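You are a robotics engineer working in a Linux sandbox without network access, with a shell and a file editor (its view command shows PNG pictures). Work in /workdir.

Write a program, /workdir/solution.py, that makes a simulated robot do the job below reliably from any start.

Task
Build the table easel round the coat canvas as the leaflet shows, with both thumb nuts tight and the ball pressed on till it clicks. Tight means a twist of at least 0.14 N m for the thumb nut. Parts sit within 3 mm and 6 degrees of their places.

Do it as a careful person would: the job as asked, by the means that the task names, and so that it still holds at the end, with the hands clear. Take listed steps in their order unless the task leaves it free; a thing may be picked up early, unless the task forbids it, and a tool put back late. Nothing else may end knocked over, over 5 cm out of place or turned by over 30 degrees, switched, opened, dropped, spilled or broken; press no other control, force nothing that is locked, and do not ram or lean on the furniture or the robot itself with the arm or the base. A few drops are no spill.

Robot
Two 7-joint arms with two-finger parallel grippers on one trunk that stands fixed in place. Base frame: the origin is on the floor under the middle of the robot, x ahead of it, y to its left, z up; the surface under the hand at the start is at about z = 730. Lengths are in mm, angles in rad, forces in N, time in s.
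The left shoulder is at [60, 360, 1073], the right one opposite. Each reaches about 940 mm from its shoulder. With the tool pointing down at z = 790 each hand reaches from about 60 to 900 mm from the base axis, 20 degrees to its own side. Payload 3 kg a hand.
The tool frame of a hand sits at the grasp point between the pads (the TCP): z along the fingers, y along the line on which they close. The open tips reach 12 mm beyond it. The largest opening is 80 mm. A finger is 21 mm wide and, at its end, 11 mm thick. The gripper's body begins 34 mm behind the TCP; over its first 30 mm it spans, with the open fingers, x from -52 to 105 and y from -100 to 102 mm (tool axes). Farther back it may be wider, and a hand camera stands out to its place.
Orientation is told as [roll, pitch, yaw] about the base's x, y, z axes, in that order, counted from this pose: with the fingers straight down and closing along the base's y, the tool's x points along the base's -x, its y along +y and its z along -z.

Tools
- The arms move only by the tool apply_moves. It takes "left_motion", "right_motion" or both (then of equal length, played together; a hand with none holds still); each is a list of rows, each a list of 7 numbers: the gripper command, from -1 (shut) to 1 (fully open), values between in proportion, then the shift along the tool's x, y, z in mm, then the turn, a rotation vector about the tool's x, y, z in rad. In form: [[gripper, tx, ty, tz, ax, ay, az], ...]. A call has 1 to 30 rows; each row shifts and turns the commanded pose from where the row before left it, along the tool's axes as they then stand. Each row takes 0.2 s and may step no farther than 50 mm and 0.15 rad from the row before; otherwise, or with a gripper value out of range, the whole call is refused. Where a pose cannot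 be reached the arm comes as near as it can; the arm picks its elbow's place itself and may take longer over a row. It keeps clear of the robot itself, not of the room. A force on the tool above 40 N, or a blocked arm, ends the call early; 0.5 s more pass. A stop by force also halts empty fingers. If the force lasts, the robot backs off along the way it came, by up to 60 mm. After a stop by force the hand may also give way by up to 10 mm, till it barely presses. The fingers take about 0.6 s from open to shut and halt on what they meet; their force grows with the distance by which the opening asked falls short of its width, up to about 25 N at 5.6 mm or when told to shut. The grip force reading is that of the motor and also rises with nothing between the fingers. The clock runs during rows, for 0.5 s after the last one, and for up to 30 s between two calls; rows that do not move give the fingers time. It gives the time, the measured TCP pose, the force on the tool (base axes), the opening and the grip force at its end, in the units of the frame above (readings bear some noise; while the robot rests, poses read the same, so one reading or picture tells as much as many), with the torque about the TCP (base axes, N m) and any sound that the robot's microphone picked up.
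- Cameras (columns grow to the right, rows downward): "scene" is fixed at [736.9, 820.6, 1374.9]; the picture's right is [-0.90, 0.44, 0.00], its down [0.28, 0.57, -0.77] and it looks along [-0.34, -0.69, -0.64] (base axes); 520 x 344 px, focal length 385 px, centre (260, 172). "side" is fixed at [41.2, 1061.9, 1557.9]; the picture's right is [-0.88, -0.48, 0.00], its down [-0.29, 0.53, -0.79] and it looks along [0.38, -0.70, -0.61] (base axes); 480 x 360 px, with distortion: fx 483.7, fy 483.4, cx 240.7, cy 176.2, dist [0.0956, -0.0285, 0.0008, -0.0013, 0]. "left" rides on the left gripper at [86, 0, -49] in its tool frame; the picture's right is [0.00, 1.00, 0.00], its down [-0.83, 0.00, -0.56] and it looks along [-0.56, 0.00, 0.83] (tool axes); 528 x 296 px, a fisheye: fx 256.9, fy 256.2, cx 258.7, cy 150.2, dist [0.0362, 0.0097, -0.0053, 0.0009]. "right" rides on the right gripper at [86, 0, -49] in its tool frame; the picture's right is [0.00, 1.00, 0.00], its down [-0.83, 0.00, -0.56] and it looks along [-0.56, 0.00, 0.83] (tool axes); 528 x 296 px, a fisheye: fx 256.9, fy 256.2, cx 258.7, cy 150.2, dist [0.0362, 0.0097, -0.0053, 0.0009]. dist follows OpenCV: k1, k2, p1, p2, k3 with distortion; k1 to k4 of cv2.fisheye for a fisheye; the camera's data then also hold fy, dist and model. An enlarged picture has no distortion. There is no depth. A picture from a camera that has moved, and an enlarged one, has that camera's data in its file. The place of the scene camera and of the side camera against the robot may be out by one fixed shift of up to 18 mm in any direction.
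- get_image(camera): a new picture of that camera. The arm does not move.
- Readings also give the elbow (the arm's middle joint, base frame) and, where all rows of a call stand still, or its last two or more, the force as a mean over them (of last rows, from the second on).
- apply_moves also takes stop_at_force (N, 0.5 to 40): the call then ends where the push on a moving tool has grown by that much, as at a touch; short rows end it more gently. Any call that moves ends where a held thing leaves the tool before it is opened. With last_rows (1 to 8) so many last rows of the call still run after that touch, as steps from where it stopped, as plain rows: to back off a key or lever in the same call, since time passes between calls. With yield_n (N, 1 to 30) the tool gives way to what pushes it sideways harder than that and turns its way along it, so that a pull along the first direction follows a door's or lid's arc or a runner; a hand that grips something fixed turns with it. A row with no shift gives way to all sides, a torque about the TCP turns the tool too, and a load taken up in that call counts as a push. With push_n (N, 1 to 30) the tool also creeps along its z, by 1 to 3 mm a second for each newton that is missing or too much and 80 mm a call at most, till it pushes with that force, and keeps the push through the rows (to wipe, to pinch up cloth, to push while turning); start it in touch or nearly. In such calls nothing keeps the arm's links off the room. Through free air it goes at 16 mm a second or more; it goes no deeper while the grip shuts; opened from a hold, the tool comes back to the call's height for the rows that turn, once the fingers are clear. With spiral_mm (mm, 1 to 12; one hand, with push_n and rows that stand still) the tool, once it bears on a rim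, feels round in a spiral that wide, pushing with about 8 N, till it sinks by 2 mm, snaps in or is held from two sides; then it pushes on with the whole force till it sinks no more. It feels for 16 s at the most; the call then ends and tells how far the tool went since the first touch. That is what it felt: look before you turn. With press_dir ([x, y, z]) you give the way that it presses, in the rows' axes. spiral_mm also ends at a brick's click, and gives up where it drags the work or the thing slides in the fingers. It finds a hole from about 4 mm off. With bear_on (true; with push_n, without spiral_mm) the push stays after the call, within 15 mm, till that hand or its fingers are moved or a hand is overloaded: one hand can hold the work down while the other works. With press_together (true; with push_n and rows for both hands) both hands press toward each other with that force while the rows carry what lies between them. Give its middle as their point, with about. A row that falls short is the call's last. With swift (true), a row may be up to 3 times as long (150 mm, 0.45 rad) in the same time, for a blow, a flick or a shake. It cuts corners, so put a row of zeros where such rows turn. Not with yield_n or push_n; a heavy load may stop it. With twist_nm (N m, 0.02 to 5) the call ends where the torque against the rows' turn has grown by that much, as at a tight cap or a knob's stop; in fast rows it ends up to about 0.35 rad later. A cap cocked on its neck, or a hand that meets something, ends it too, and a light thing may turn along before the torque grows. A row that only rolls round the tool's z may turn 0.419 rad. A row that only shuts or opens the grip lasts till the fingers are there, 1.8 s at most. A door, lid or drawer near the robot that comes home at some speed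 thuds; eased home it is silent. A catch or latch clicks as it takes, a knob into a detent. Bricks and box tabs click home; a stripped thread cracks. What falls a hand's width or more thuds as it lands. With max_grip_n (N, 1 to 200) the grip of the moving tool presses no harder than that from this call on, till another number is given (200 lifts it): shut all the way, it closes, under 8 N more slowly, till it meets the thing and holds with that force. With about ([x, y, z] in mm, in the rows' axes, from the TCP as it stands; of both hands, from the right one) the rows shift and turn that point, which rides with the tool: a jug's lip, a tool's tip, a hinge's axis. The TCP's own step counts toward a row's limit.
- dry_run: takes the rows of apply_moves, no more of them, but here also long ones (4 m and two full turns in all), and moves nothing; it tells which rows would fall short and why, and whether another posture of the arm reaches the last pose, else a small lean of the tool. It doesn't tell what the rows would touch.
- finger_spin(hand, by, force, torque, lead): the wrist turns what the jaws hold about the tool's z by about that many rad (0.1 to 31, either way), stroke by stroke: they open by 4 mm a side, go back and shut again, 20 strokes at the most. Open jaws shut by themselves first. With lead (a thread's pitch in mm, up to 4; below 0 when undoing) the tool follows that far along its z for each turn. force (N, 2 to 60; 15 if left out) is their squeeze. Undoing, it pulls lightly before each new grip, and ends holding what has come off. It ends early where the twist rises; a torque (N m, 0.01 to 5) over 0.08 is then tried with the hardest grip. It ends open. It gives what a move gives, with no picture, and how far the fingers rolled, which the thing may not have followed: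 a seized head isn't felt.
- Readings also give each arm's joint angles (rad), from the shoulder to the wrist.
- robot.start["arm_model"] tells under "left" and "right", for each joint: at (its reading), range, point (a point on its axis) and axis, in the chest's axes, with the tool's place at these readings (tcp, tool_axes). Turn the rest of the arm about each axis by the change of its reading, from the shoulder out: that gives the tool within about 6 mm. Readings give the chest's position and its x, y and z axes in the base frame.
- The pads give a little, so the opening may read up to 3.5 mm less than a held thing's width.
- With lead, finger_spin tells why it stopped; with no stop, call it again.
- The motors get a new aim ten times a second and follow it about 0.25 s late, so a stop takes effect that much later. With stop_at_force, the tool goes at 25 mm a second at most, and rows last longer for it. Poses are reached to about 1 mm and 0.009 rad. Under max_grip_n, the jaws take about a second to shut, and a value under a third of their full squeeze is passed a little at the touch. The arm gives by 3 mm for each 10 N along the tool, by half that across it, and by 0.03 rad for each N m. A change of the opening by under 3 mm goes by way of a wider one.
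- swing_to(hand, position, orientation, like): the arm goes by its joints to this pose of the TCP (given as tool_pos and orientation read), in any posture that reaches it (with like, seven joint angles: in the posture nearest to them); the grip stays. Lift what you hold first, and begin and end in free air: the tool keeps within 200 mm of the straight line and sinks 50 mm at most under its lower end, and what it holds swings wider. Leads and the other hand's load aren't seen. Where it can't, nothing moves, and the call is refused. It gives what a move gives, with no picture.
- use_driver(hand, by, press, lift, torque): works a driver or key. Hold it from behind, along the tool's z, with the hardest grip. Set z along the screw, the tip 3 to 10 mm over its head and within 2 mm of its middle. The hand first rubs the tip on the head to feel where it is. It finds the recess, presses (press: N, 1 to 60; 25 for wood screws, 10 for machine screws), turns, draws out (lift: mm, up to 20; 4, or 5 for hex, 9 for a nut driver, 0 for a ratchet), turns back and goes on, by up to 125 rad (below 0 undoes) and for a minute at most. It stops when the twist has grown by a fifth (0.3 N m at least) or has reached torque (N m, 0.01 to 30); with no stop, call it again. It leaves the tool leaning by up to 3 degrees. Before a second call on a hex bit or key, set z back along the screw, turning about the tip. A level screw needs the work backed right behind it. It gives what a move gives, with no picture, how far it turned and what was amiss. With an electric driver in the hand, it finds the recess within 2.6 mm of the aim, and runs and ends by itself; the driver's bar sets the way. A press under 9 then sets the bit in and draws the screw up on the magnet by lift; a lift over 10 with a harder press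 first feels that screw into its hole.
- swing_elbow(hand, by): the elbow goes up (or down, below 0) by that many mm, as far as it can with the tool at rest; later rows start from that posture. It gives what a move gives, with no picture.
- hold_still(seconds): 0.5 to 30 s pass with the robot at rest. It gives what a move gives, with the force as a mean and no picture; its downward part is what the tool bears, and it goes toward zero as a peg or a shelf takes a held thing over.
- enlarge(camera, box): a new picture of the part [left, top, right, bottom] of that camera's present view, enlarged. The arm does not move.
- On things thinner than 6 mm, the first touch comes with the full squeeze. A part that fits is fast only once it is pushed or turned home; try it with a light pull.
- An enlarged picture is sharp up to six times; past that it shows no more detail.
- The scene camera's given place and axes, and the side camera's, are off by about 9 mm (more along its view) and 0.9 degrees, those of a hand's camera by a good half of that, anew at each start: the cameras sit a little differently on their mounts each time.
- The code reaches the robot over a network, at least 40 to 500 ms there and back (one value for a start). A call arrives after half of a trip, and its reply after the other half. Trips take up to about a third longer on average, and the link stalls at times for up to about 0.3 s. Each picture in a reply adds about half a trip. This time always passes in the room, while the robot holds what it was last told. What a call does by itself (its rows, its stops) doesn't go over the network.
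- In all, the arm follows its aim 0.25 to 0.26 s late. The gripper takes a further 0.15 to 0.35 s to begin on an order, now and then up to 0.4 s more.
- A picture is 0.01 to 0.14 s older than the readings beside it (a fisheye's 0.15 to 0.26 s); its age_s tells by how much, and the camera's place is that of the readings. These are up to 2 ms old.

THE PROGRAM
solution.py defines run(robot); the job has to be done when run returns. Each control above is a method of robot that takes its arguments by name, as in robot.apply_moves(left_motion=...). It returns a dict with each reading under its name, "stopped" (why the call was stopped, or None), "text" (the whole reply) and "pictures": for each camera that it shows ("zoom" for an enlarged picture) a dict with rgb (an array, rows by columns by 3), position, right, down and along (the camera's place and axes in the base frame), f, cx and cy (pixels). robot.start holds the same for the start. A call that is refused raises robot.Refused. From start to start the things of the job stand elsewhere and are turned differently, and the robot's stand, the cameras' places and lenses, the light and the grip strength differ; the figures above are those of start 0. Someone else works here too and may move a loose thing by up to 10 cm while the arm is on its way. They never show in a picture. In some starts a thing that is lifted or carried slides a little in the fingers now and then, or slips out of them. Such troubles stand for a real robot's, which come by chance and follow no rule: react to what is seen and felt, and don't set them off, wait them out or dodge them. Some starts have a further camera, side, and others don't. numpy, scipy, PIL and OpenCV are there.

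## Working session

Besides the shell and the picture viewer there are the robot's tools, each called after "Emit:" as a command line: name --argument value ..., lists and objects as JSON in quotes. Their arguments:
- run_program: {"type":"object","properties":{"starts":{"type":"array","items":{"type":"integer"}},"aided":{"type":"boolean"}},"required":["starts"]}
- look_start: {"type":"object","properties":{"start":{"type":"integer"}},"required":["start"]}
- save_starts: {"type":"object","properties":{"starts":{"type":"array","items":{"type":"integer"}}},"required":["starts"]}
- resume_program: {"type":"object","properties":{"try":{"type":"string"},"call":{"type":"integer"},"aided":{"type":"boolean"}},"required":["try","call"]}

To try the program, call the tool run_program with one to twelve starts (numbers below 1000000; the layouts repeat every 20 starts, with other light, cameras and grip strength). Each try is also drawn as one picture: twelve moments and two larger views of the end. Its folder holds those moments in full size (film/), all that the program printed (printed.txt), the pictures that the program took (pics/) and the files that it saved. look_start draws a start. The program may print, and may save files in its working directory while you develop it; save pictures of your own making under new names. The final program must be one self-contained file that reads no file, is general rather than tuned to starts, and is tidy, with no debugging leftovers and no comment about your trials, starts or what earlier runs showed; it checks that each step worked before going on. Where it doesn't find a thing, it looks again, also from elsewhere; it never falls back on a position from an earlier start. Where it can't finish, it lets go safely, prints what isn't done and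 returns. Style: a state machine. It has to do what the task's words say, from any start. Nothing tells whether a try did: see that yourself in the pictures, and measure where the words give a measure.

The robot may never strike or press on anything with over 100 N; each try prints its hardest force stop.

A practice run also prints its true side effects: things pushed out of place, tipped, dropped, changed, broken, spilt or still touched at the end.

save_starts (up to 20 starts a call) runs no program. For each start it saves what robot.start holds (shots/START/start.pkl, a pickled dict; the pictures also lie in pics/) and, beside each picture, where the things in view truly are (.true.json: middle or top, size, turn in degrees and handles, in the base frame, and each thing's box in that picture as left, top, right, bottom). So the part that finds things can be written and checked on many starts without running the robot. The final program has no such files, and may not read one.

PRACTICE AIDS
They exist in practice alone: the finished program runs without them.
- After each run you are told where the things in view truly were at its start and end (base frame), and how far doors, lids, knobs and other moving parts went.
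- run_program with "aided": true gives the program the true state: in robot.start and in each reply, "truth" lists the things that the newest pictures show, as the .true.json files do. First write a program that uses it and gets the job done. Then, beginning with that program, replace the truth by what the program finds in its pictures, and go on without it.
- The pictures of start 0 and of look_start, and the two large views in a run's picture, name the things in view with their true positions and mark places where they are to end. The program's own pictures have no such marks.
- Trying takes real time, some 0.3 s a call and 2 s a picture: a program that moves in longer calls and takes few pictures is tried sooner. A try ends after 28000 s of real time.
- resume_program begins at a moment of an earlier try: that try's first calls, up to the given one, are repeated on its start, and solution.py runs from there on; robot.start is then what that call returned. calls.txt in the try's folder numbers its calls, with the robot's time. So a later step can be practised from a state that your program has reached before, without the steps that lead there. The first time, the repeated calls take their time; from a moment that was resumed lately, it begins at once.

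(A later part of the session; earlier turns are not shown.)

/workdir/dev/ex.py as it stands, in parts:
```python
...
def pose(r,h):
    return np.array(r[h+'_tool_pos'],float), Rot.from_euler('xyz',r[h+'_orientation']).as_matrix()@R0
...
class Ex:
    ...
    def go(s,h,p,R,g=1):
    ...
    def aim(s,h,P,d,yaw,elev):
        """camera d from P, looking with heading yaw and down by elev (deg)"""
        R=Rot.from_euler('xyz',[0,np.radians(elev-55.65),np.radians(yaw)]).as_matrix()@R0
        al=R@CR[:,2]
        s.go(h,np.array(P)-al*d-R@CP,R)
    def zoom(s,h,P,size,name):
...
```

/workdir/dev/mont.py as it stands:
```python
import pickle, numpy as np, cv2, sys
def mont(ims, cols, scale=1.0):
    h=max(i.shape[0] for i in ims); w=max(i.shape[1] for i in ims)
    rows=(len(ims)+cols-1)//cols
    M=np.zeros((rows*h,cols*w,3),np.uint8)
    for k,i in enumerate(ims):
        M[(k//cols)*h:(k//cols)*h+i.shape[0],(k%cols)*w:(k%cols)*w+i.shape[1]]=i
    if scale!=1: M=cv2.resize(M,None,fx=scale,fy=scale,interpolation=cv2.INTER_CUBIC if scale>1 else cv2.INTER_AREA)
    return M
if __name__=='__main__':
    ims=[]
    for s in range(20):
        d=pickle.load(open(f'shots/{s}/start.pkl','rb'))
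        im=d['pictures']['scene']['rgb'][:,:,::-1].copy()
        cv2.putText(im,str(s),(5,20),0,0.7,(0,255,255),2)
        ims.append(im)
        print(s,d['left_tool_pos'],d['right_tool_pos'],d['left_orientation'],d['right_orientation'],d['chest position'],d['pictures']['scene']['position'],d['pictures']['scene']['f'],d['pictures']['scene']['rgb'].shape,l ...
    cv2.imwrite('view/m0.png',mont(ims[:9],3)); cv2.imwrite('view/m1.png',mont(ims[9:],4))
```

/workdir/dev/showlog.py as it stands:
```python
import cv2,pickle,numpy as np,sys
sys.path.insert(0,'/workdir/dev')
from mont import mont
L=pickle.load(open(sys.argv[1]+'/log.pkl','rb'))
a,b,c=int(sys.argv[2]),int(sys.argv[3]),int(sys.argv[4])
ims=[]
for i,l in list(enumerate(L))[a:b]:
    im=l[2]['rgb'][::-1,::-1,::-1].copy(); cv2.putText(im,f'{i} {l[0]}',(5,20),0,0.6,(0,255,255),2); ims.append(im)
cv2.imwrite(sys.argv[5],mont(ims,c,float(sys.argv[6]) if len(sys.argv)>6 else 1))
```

View /workdir/view/a.png

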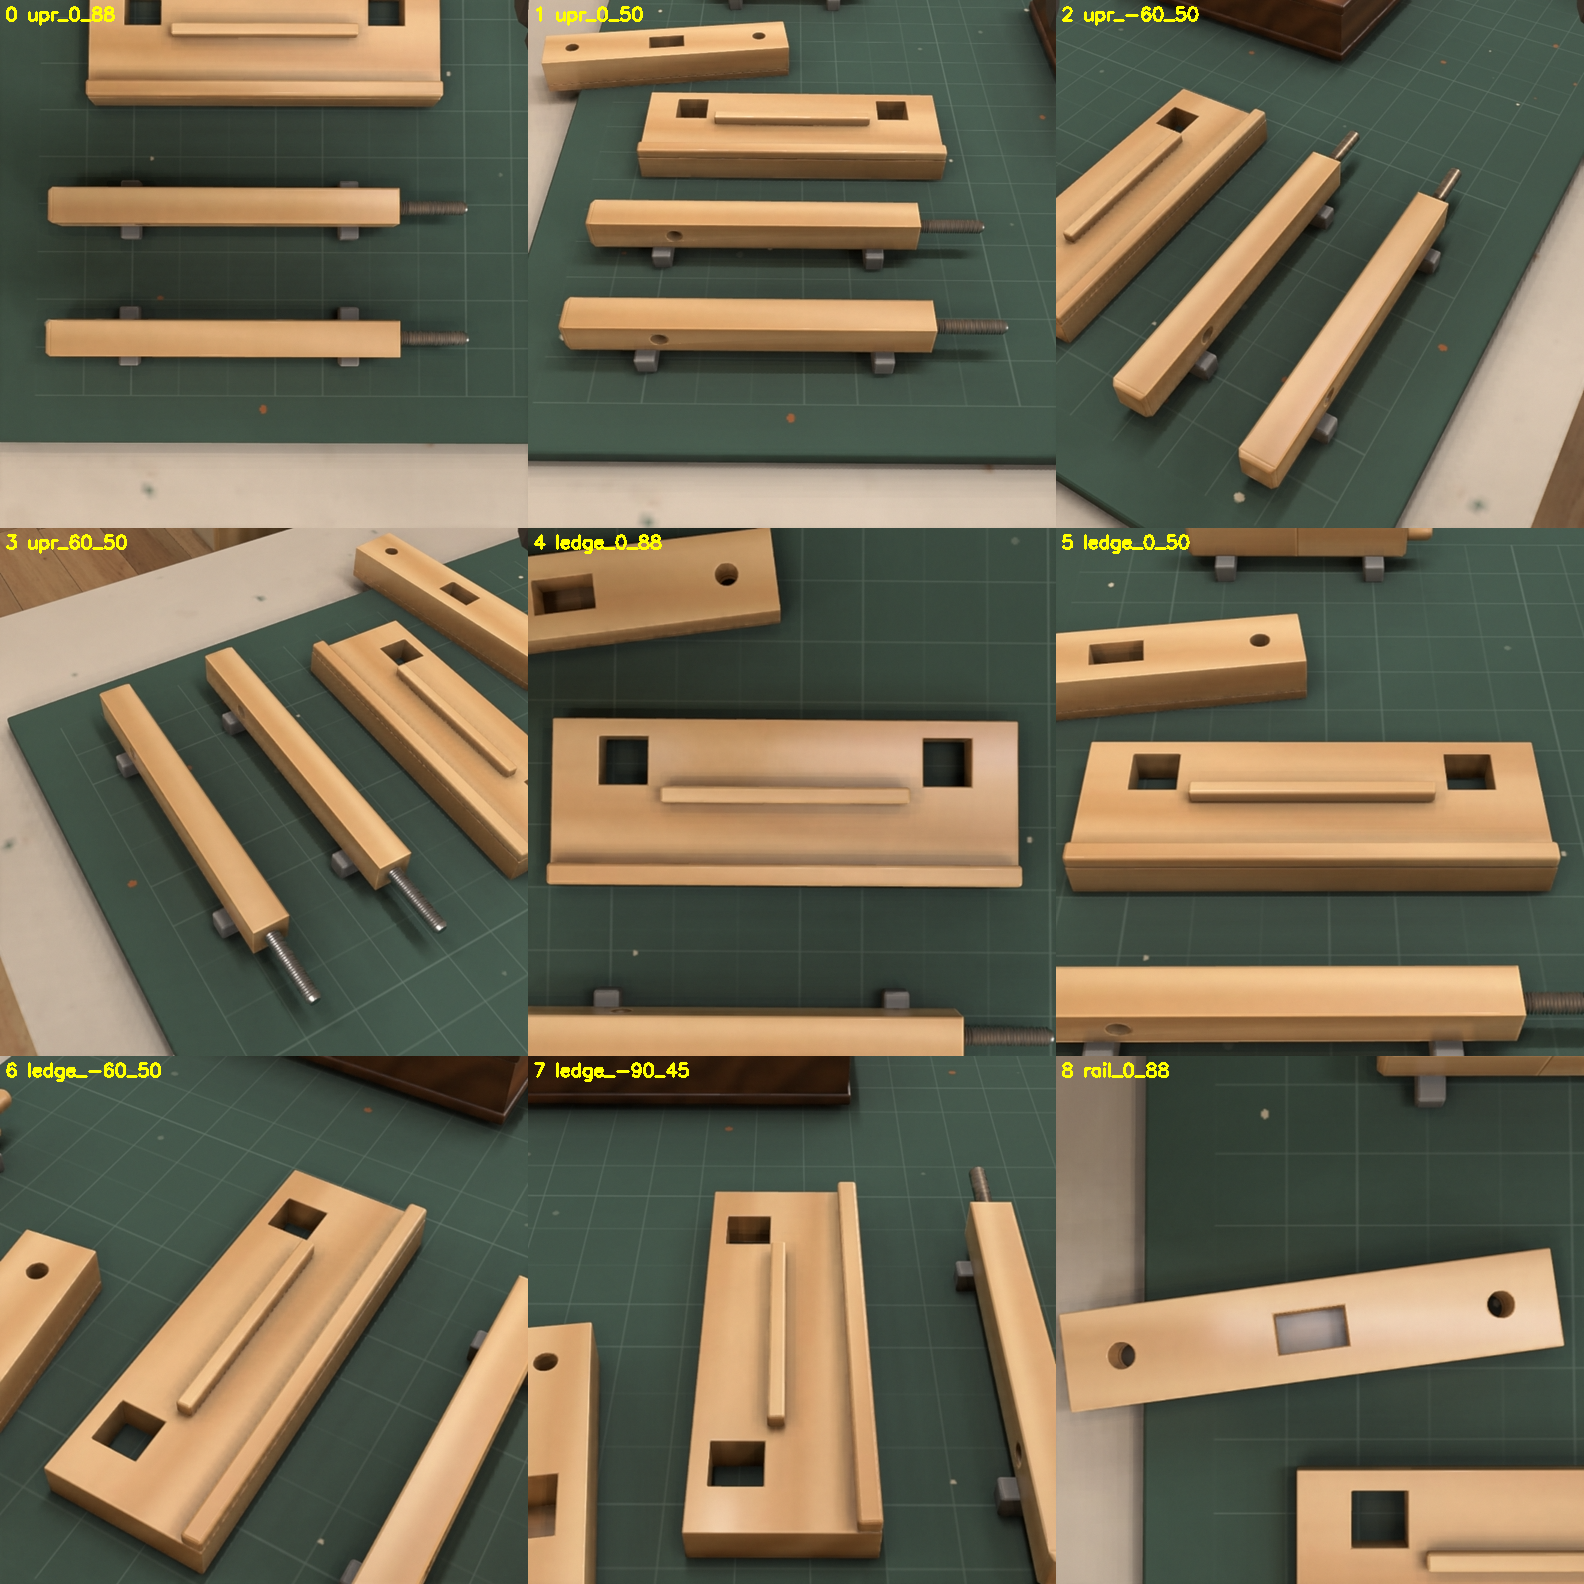

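View /workdir/view/b.png

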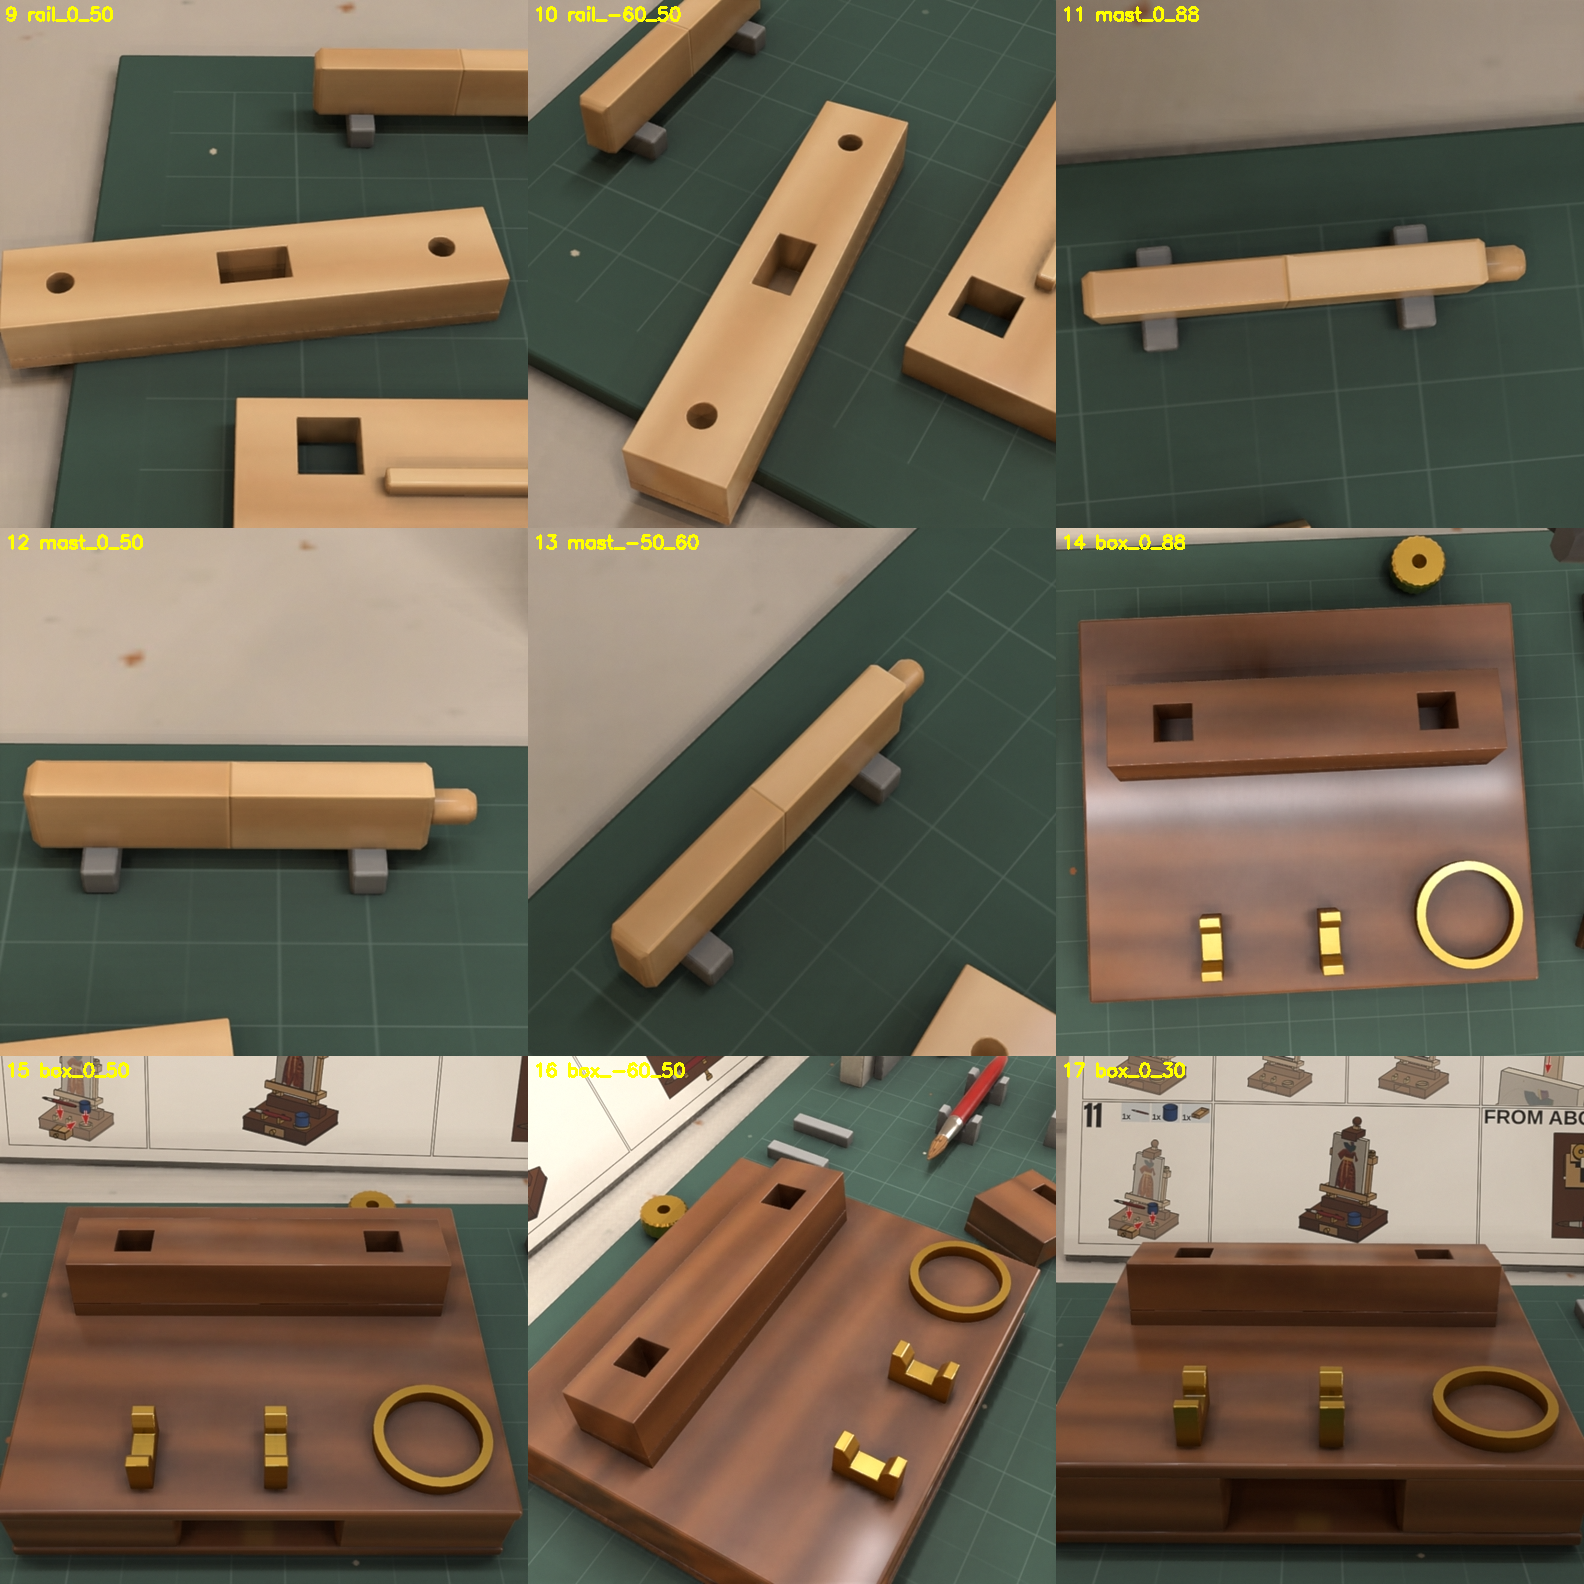

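View /workdir/view/c.png

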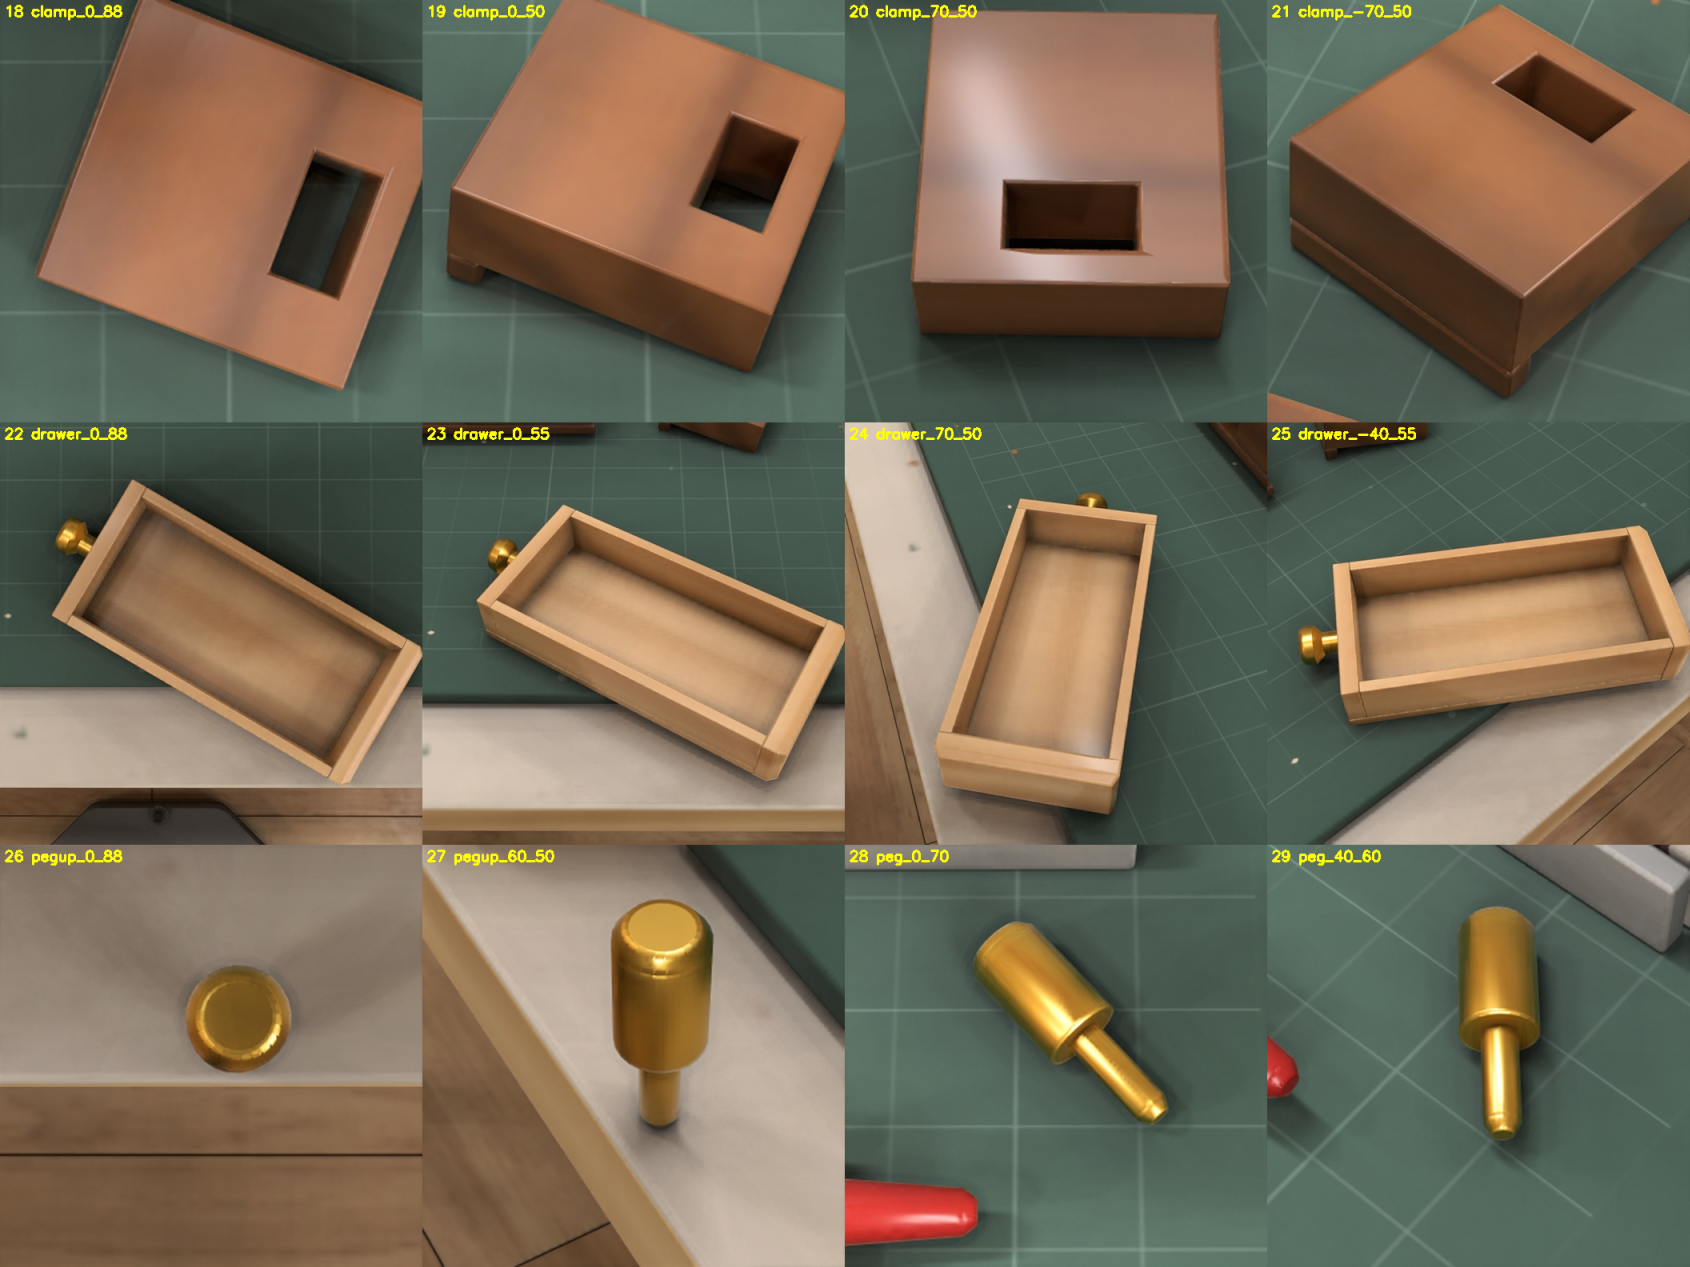

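View /workdir/view/d.png

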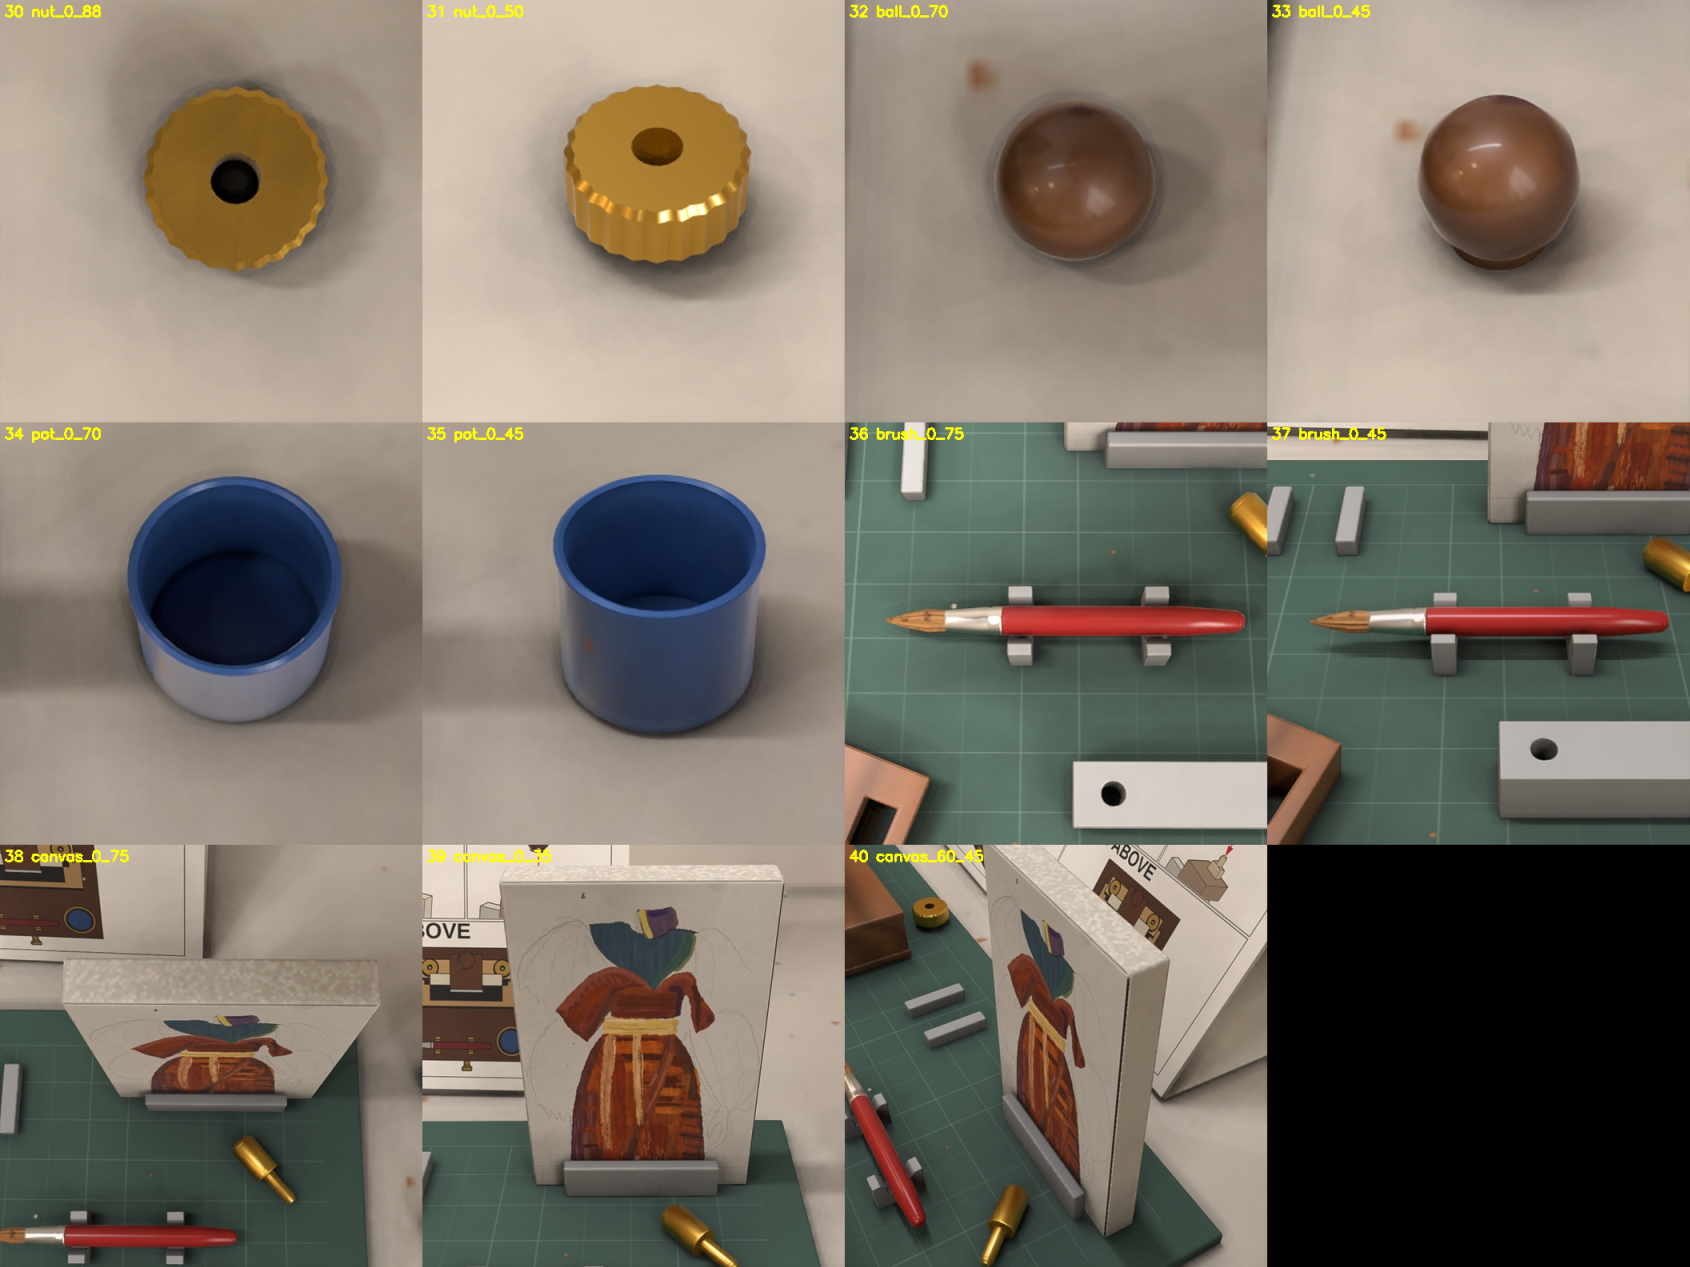

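```bash
cd /workdir
cat > solution.py <<'E'
import sys; sys.path.insert(0,'/workdir/dev')
from ex import *
def run(robot):
    e=Ex(robot)
    P=np.array([480,-60,1000.])
    e.go('left',[450,400,1100],[0,0,0])
    e.go('right',P,[0,0,0])
    e.zoom('right',P+[0,35,0],50,'own')
    e.zoom('right',P+[0,-35,0],50,'own')
    e.aim('left',P+[0,0,60],380,-90,5)
    for yaw,g in ((0,1),(45,1),(90,1),(90,-1),(135,0),(180,0),(0,-1),(-90,0)):
        e.go('right',P,[0,0,0],g) if yaw==-90 else None
        e.go('right',P,[0,0,np.radians(yaw)],g); e.go('right',P,[0,0,np.radians(yaw)],g)
        e.zoom('left',P+[0,0,70],230,f'h{yaw}')
        e.log[-1]=e.log[-1]+(pose(e.r,'right'),e.r['right_opening'],e.r['right_joint angles'])
        if yaw in(0,90,45):
            e.zoom('left',P+[0,0,15],90,f'f{yaw}')
            e.log[-1]=e.log[-1]+(pose(e.r,'right'),e.r['right_opening'],e.r['right_joint angles'])
    e.go('right',P,[0,0,0],-0.5);e.go('right',P,[0,0,0],-0.5)
    e.zoom('right',P,60,'own')
    robot.get_image(camera='right')
    print(robot.dry_run(left_motion=[[1,0,0,100,0,0,0],[1,0,0,200,0,0,0],[1,0,0,900,0,0,0]]))
E
```

```text
(no output)
```

Emit:
run_program --starts '[16]'

```text
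start 16: the program ran to its end; ended at 53 s after 40 calls; force stops 0; side effects: none; picture: runs/005_start16/film.png
truly, at the start (base frame, mm): easel upright middle [465.0, 267.0, 753.0], turned 112.0 degrees; brass peg middle [674.0, -270.0, 744.0], turned 131.0 degrees; easel upright middle [517.0, 267.0, 753.0], turned 112.0 degrees; brass peg middle [388.0, -194.0, 750.0], turned 125.0 degrees; easel ledge middle [587.0, 265.0, 746.0], turned -90.0 degrees; head rail middle [650.0, 333.0, 747.0], turned 98.0 degrees; easel mast middle [725.0, 266.0, 755.0], turned 162.0 degrees; coat canvas middle [720.0, -245.0, 813.0], turned -90.0 degrees; canvas clamp middle [579.0, -121.0, 746.0], turned 159.0 degrees; pencil drawer middle [444.0, -82.0, 749.0], turned 150.0 degrees; blue water pot middle [724.0, -370.0, 745.0], turned 52.0 degrees; short red brush middle [643.0, -195.0, 751.0], turned -180.0 degrees; thumb nut middle [471.0, -375.0, 737.0], turned 60.0 degrees; thumb nut middle [742.0, -28.0, 745.0], turned -74.0 degrees; ball finial middle [648.0, -360.0, 742.0], turned 95.0 degrees; easel box middle [637.0, 30.0, 770.0], turned -90.0 degrees
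truly, at the end (base frame, mm): easel upright middle [465.0, 267.0, 753.0], turned 112.0 degrees; brass peg middle [674.0, -270.0, 744.0], turned 131.0 degrees; easel upright middle [517.0, 267.0, 753.0], turned 112.0 degrees; brass peg middle [388.0, -194.0, 750.0], turned 125.0 degrees; easel ledge middle [587.0, 265.0, 746.0], turned -90.0 degrees; head rail middle [650.0, 333.0, 747.0], turned 98.0 degrees; easel mast middle [725.0, 266.0, 755.0], turned 162.0 degrees; coat canvas middle [720.0, -245.0, 813.0], turned -90.0 degrees; canvas clamp middle [579.0, -121.0, 746.0], turned 159.0 degrees; pencil drawer middle [444.0, -82.0, 749.0], turned 150.0 degrees; blue water pot middle [724.0, -370.0, 745.0], turned 52.0 degrees; short red brush middle [643.0, -195.0, 751.0], turned -180.0 degrees; thumb nut middle [471.0, -375.0, 737.0], turned 60.0 degrees; thumb nut middle [742.0, -28.0, 745.0], turned -74.0 degrees; ball finial middle [648.0, -360.0, 742.0], turned 95.0 degrees; easel work mat middle [590.0, 30.0, 744.0], turned -90.0 degrees
own [282, 201, 406, 296] 3.31 times; it has a
own [99, 201, 221, 296] 3.20 times; it has a
h0 [180, 79, 336, 235] 3.18 times; it has a
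f0 [228, 91, 288, 150] 7.67 times; it has a
h45 [181, 80, 336, 235] 3.20 times; it has a
f45 [228, 91, 288, 151] 7.67 times; it has a
h90 [181, 80, 336, 235] 3.20 times; it has a
f90 [228, 91, 288, 151] 7.67 times; it has a
h90 [181, 80, 336, 235] 3.20 times; it has a
f90 [228, 91, 288, 151] 7.67 times; it has a
h135 [181, 80, 336, 235] 3.20 times; it has a
h180 [180, 79, 336, 235] 3.18 times; it has a
h0 [180, 80, 336, 235] 3.18 times; it has a
f0 [228, 91, 288, 151] 7.67 times; it has a
h-90 [180, 80, 336, 235] 3.18 times; it has a
own [186, 192, 339, 296] 3.02 times; it has a
{'stopped': None, 'text': 'left hand would fall short: row 3 (row 3: joint 1, 2 at its end (1 is at the shoulder); short by 657.0 mm and 0.0 rad; no clear posture reaches the last pose from here)', 'left hand would fall short': 'row 3 (row 3: joint 1, 2 at its end (1 is at the shoulder); short by 657.0 mm and 0.0 rad; no clear posture reaches the last pose from here)', 'pictures': {}}
```

```bash
cd /workdir; python3 - <<'E'
import cv2,pickle,numpy as np,sys
sys.path.insert(0,'/workdir/dev')
from mont import mont
L=pickle.load(open('runs/005_start16/log.pkl','rb'))
ims=[]
for i in (2,6,11,4,3,7,9,5,15):
    l=L[i]; z=l[2]
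    im=z['rgb'][::-1,::-1,::-1].copy()
    if len(l)>6:
        p,R=l[6]
        ax=np.array([z['right'],z['down'],z['along']])
        def pr(t):
            q=ax@(p+R@np.array(t,float)-z['position']); return (int(527-(z['f']*q[0]/q[2]+z['cx'])),int(527-(z['f']*q[1]/q[2]+z['cy'])))
        side=0 if abs(R[0,0])>0.6 else 1
        st=20 if l[0][0]=='h' else 10
        for a in range(-120,121,st):
            for b in range(-200,21,st):
                t=[0,0,b]; t[side]=a
                cv2.circle(im,pr(t),2 if (a==0 or b==0) else 1,(0,0,255),-1)
    cv2.putText(im,f'{i} {l[0]}',(5,20),0,0.6,(0,255,255),2); ims.append(im)
cv2.imwrite('view/a.png',mont(ims,3))
E
```

```text
(no output)
```

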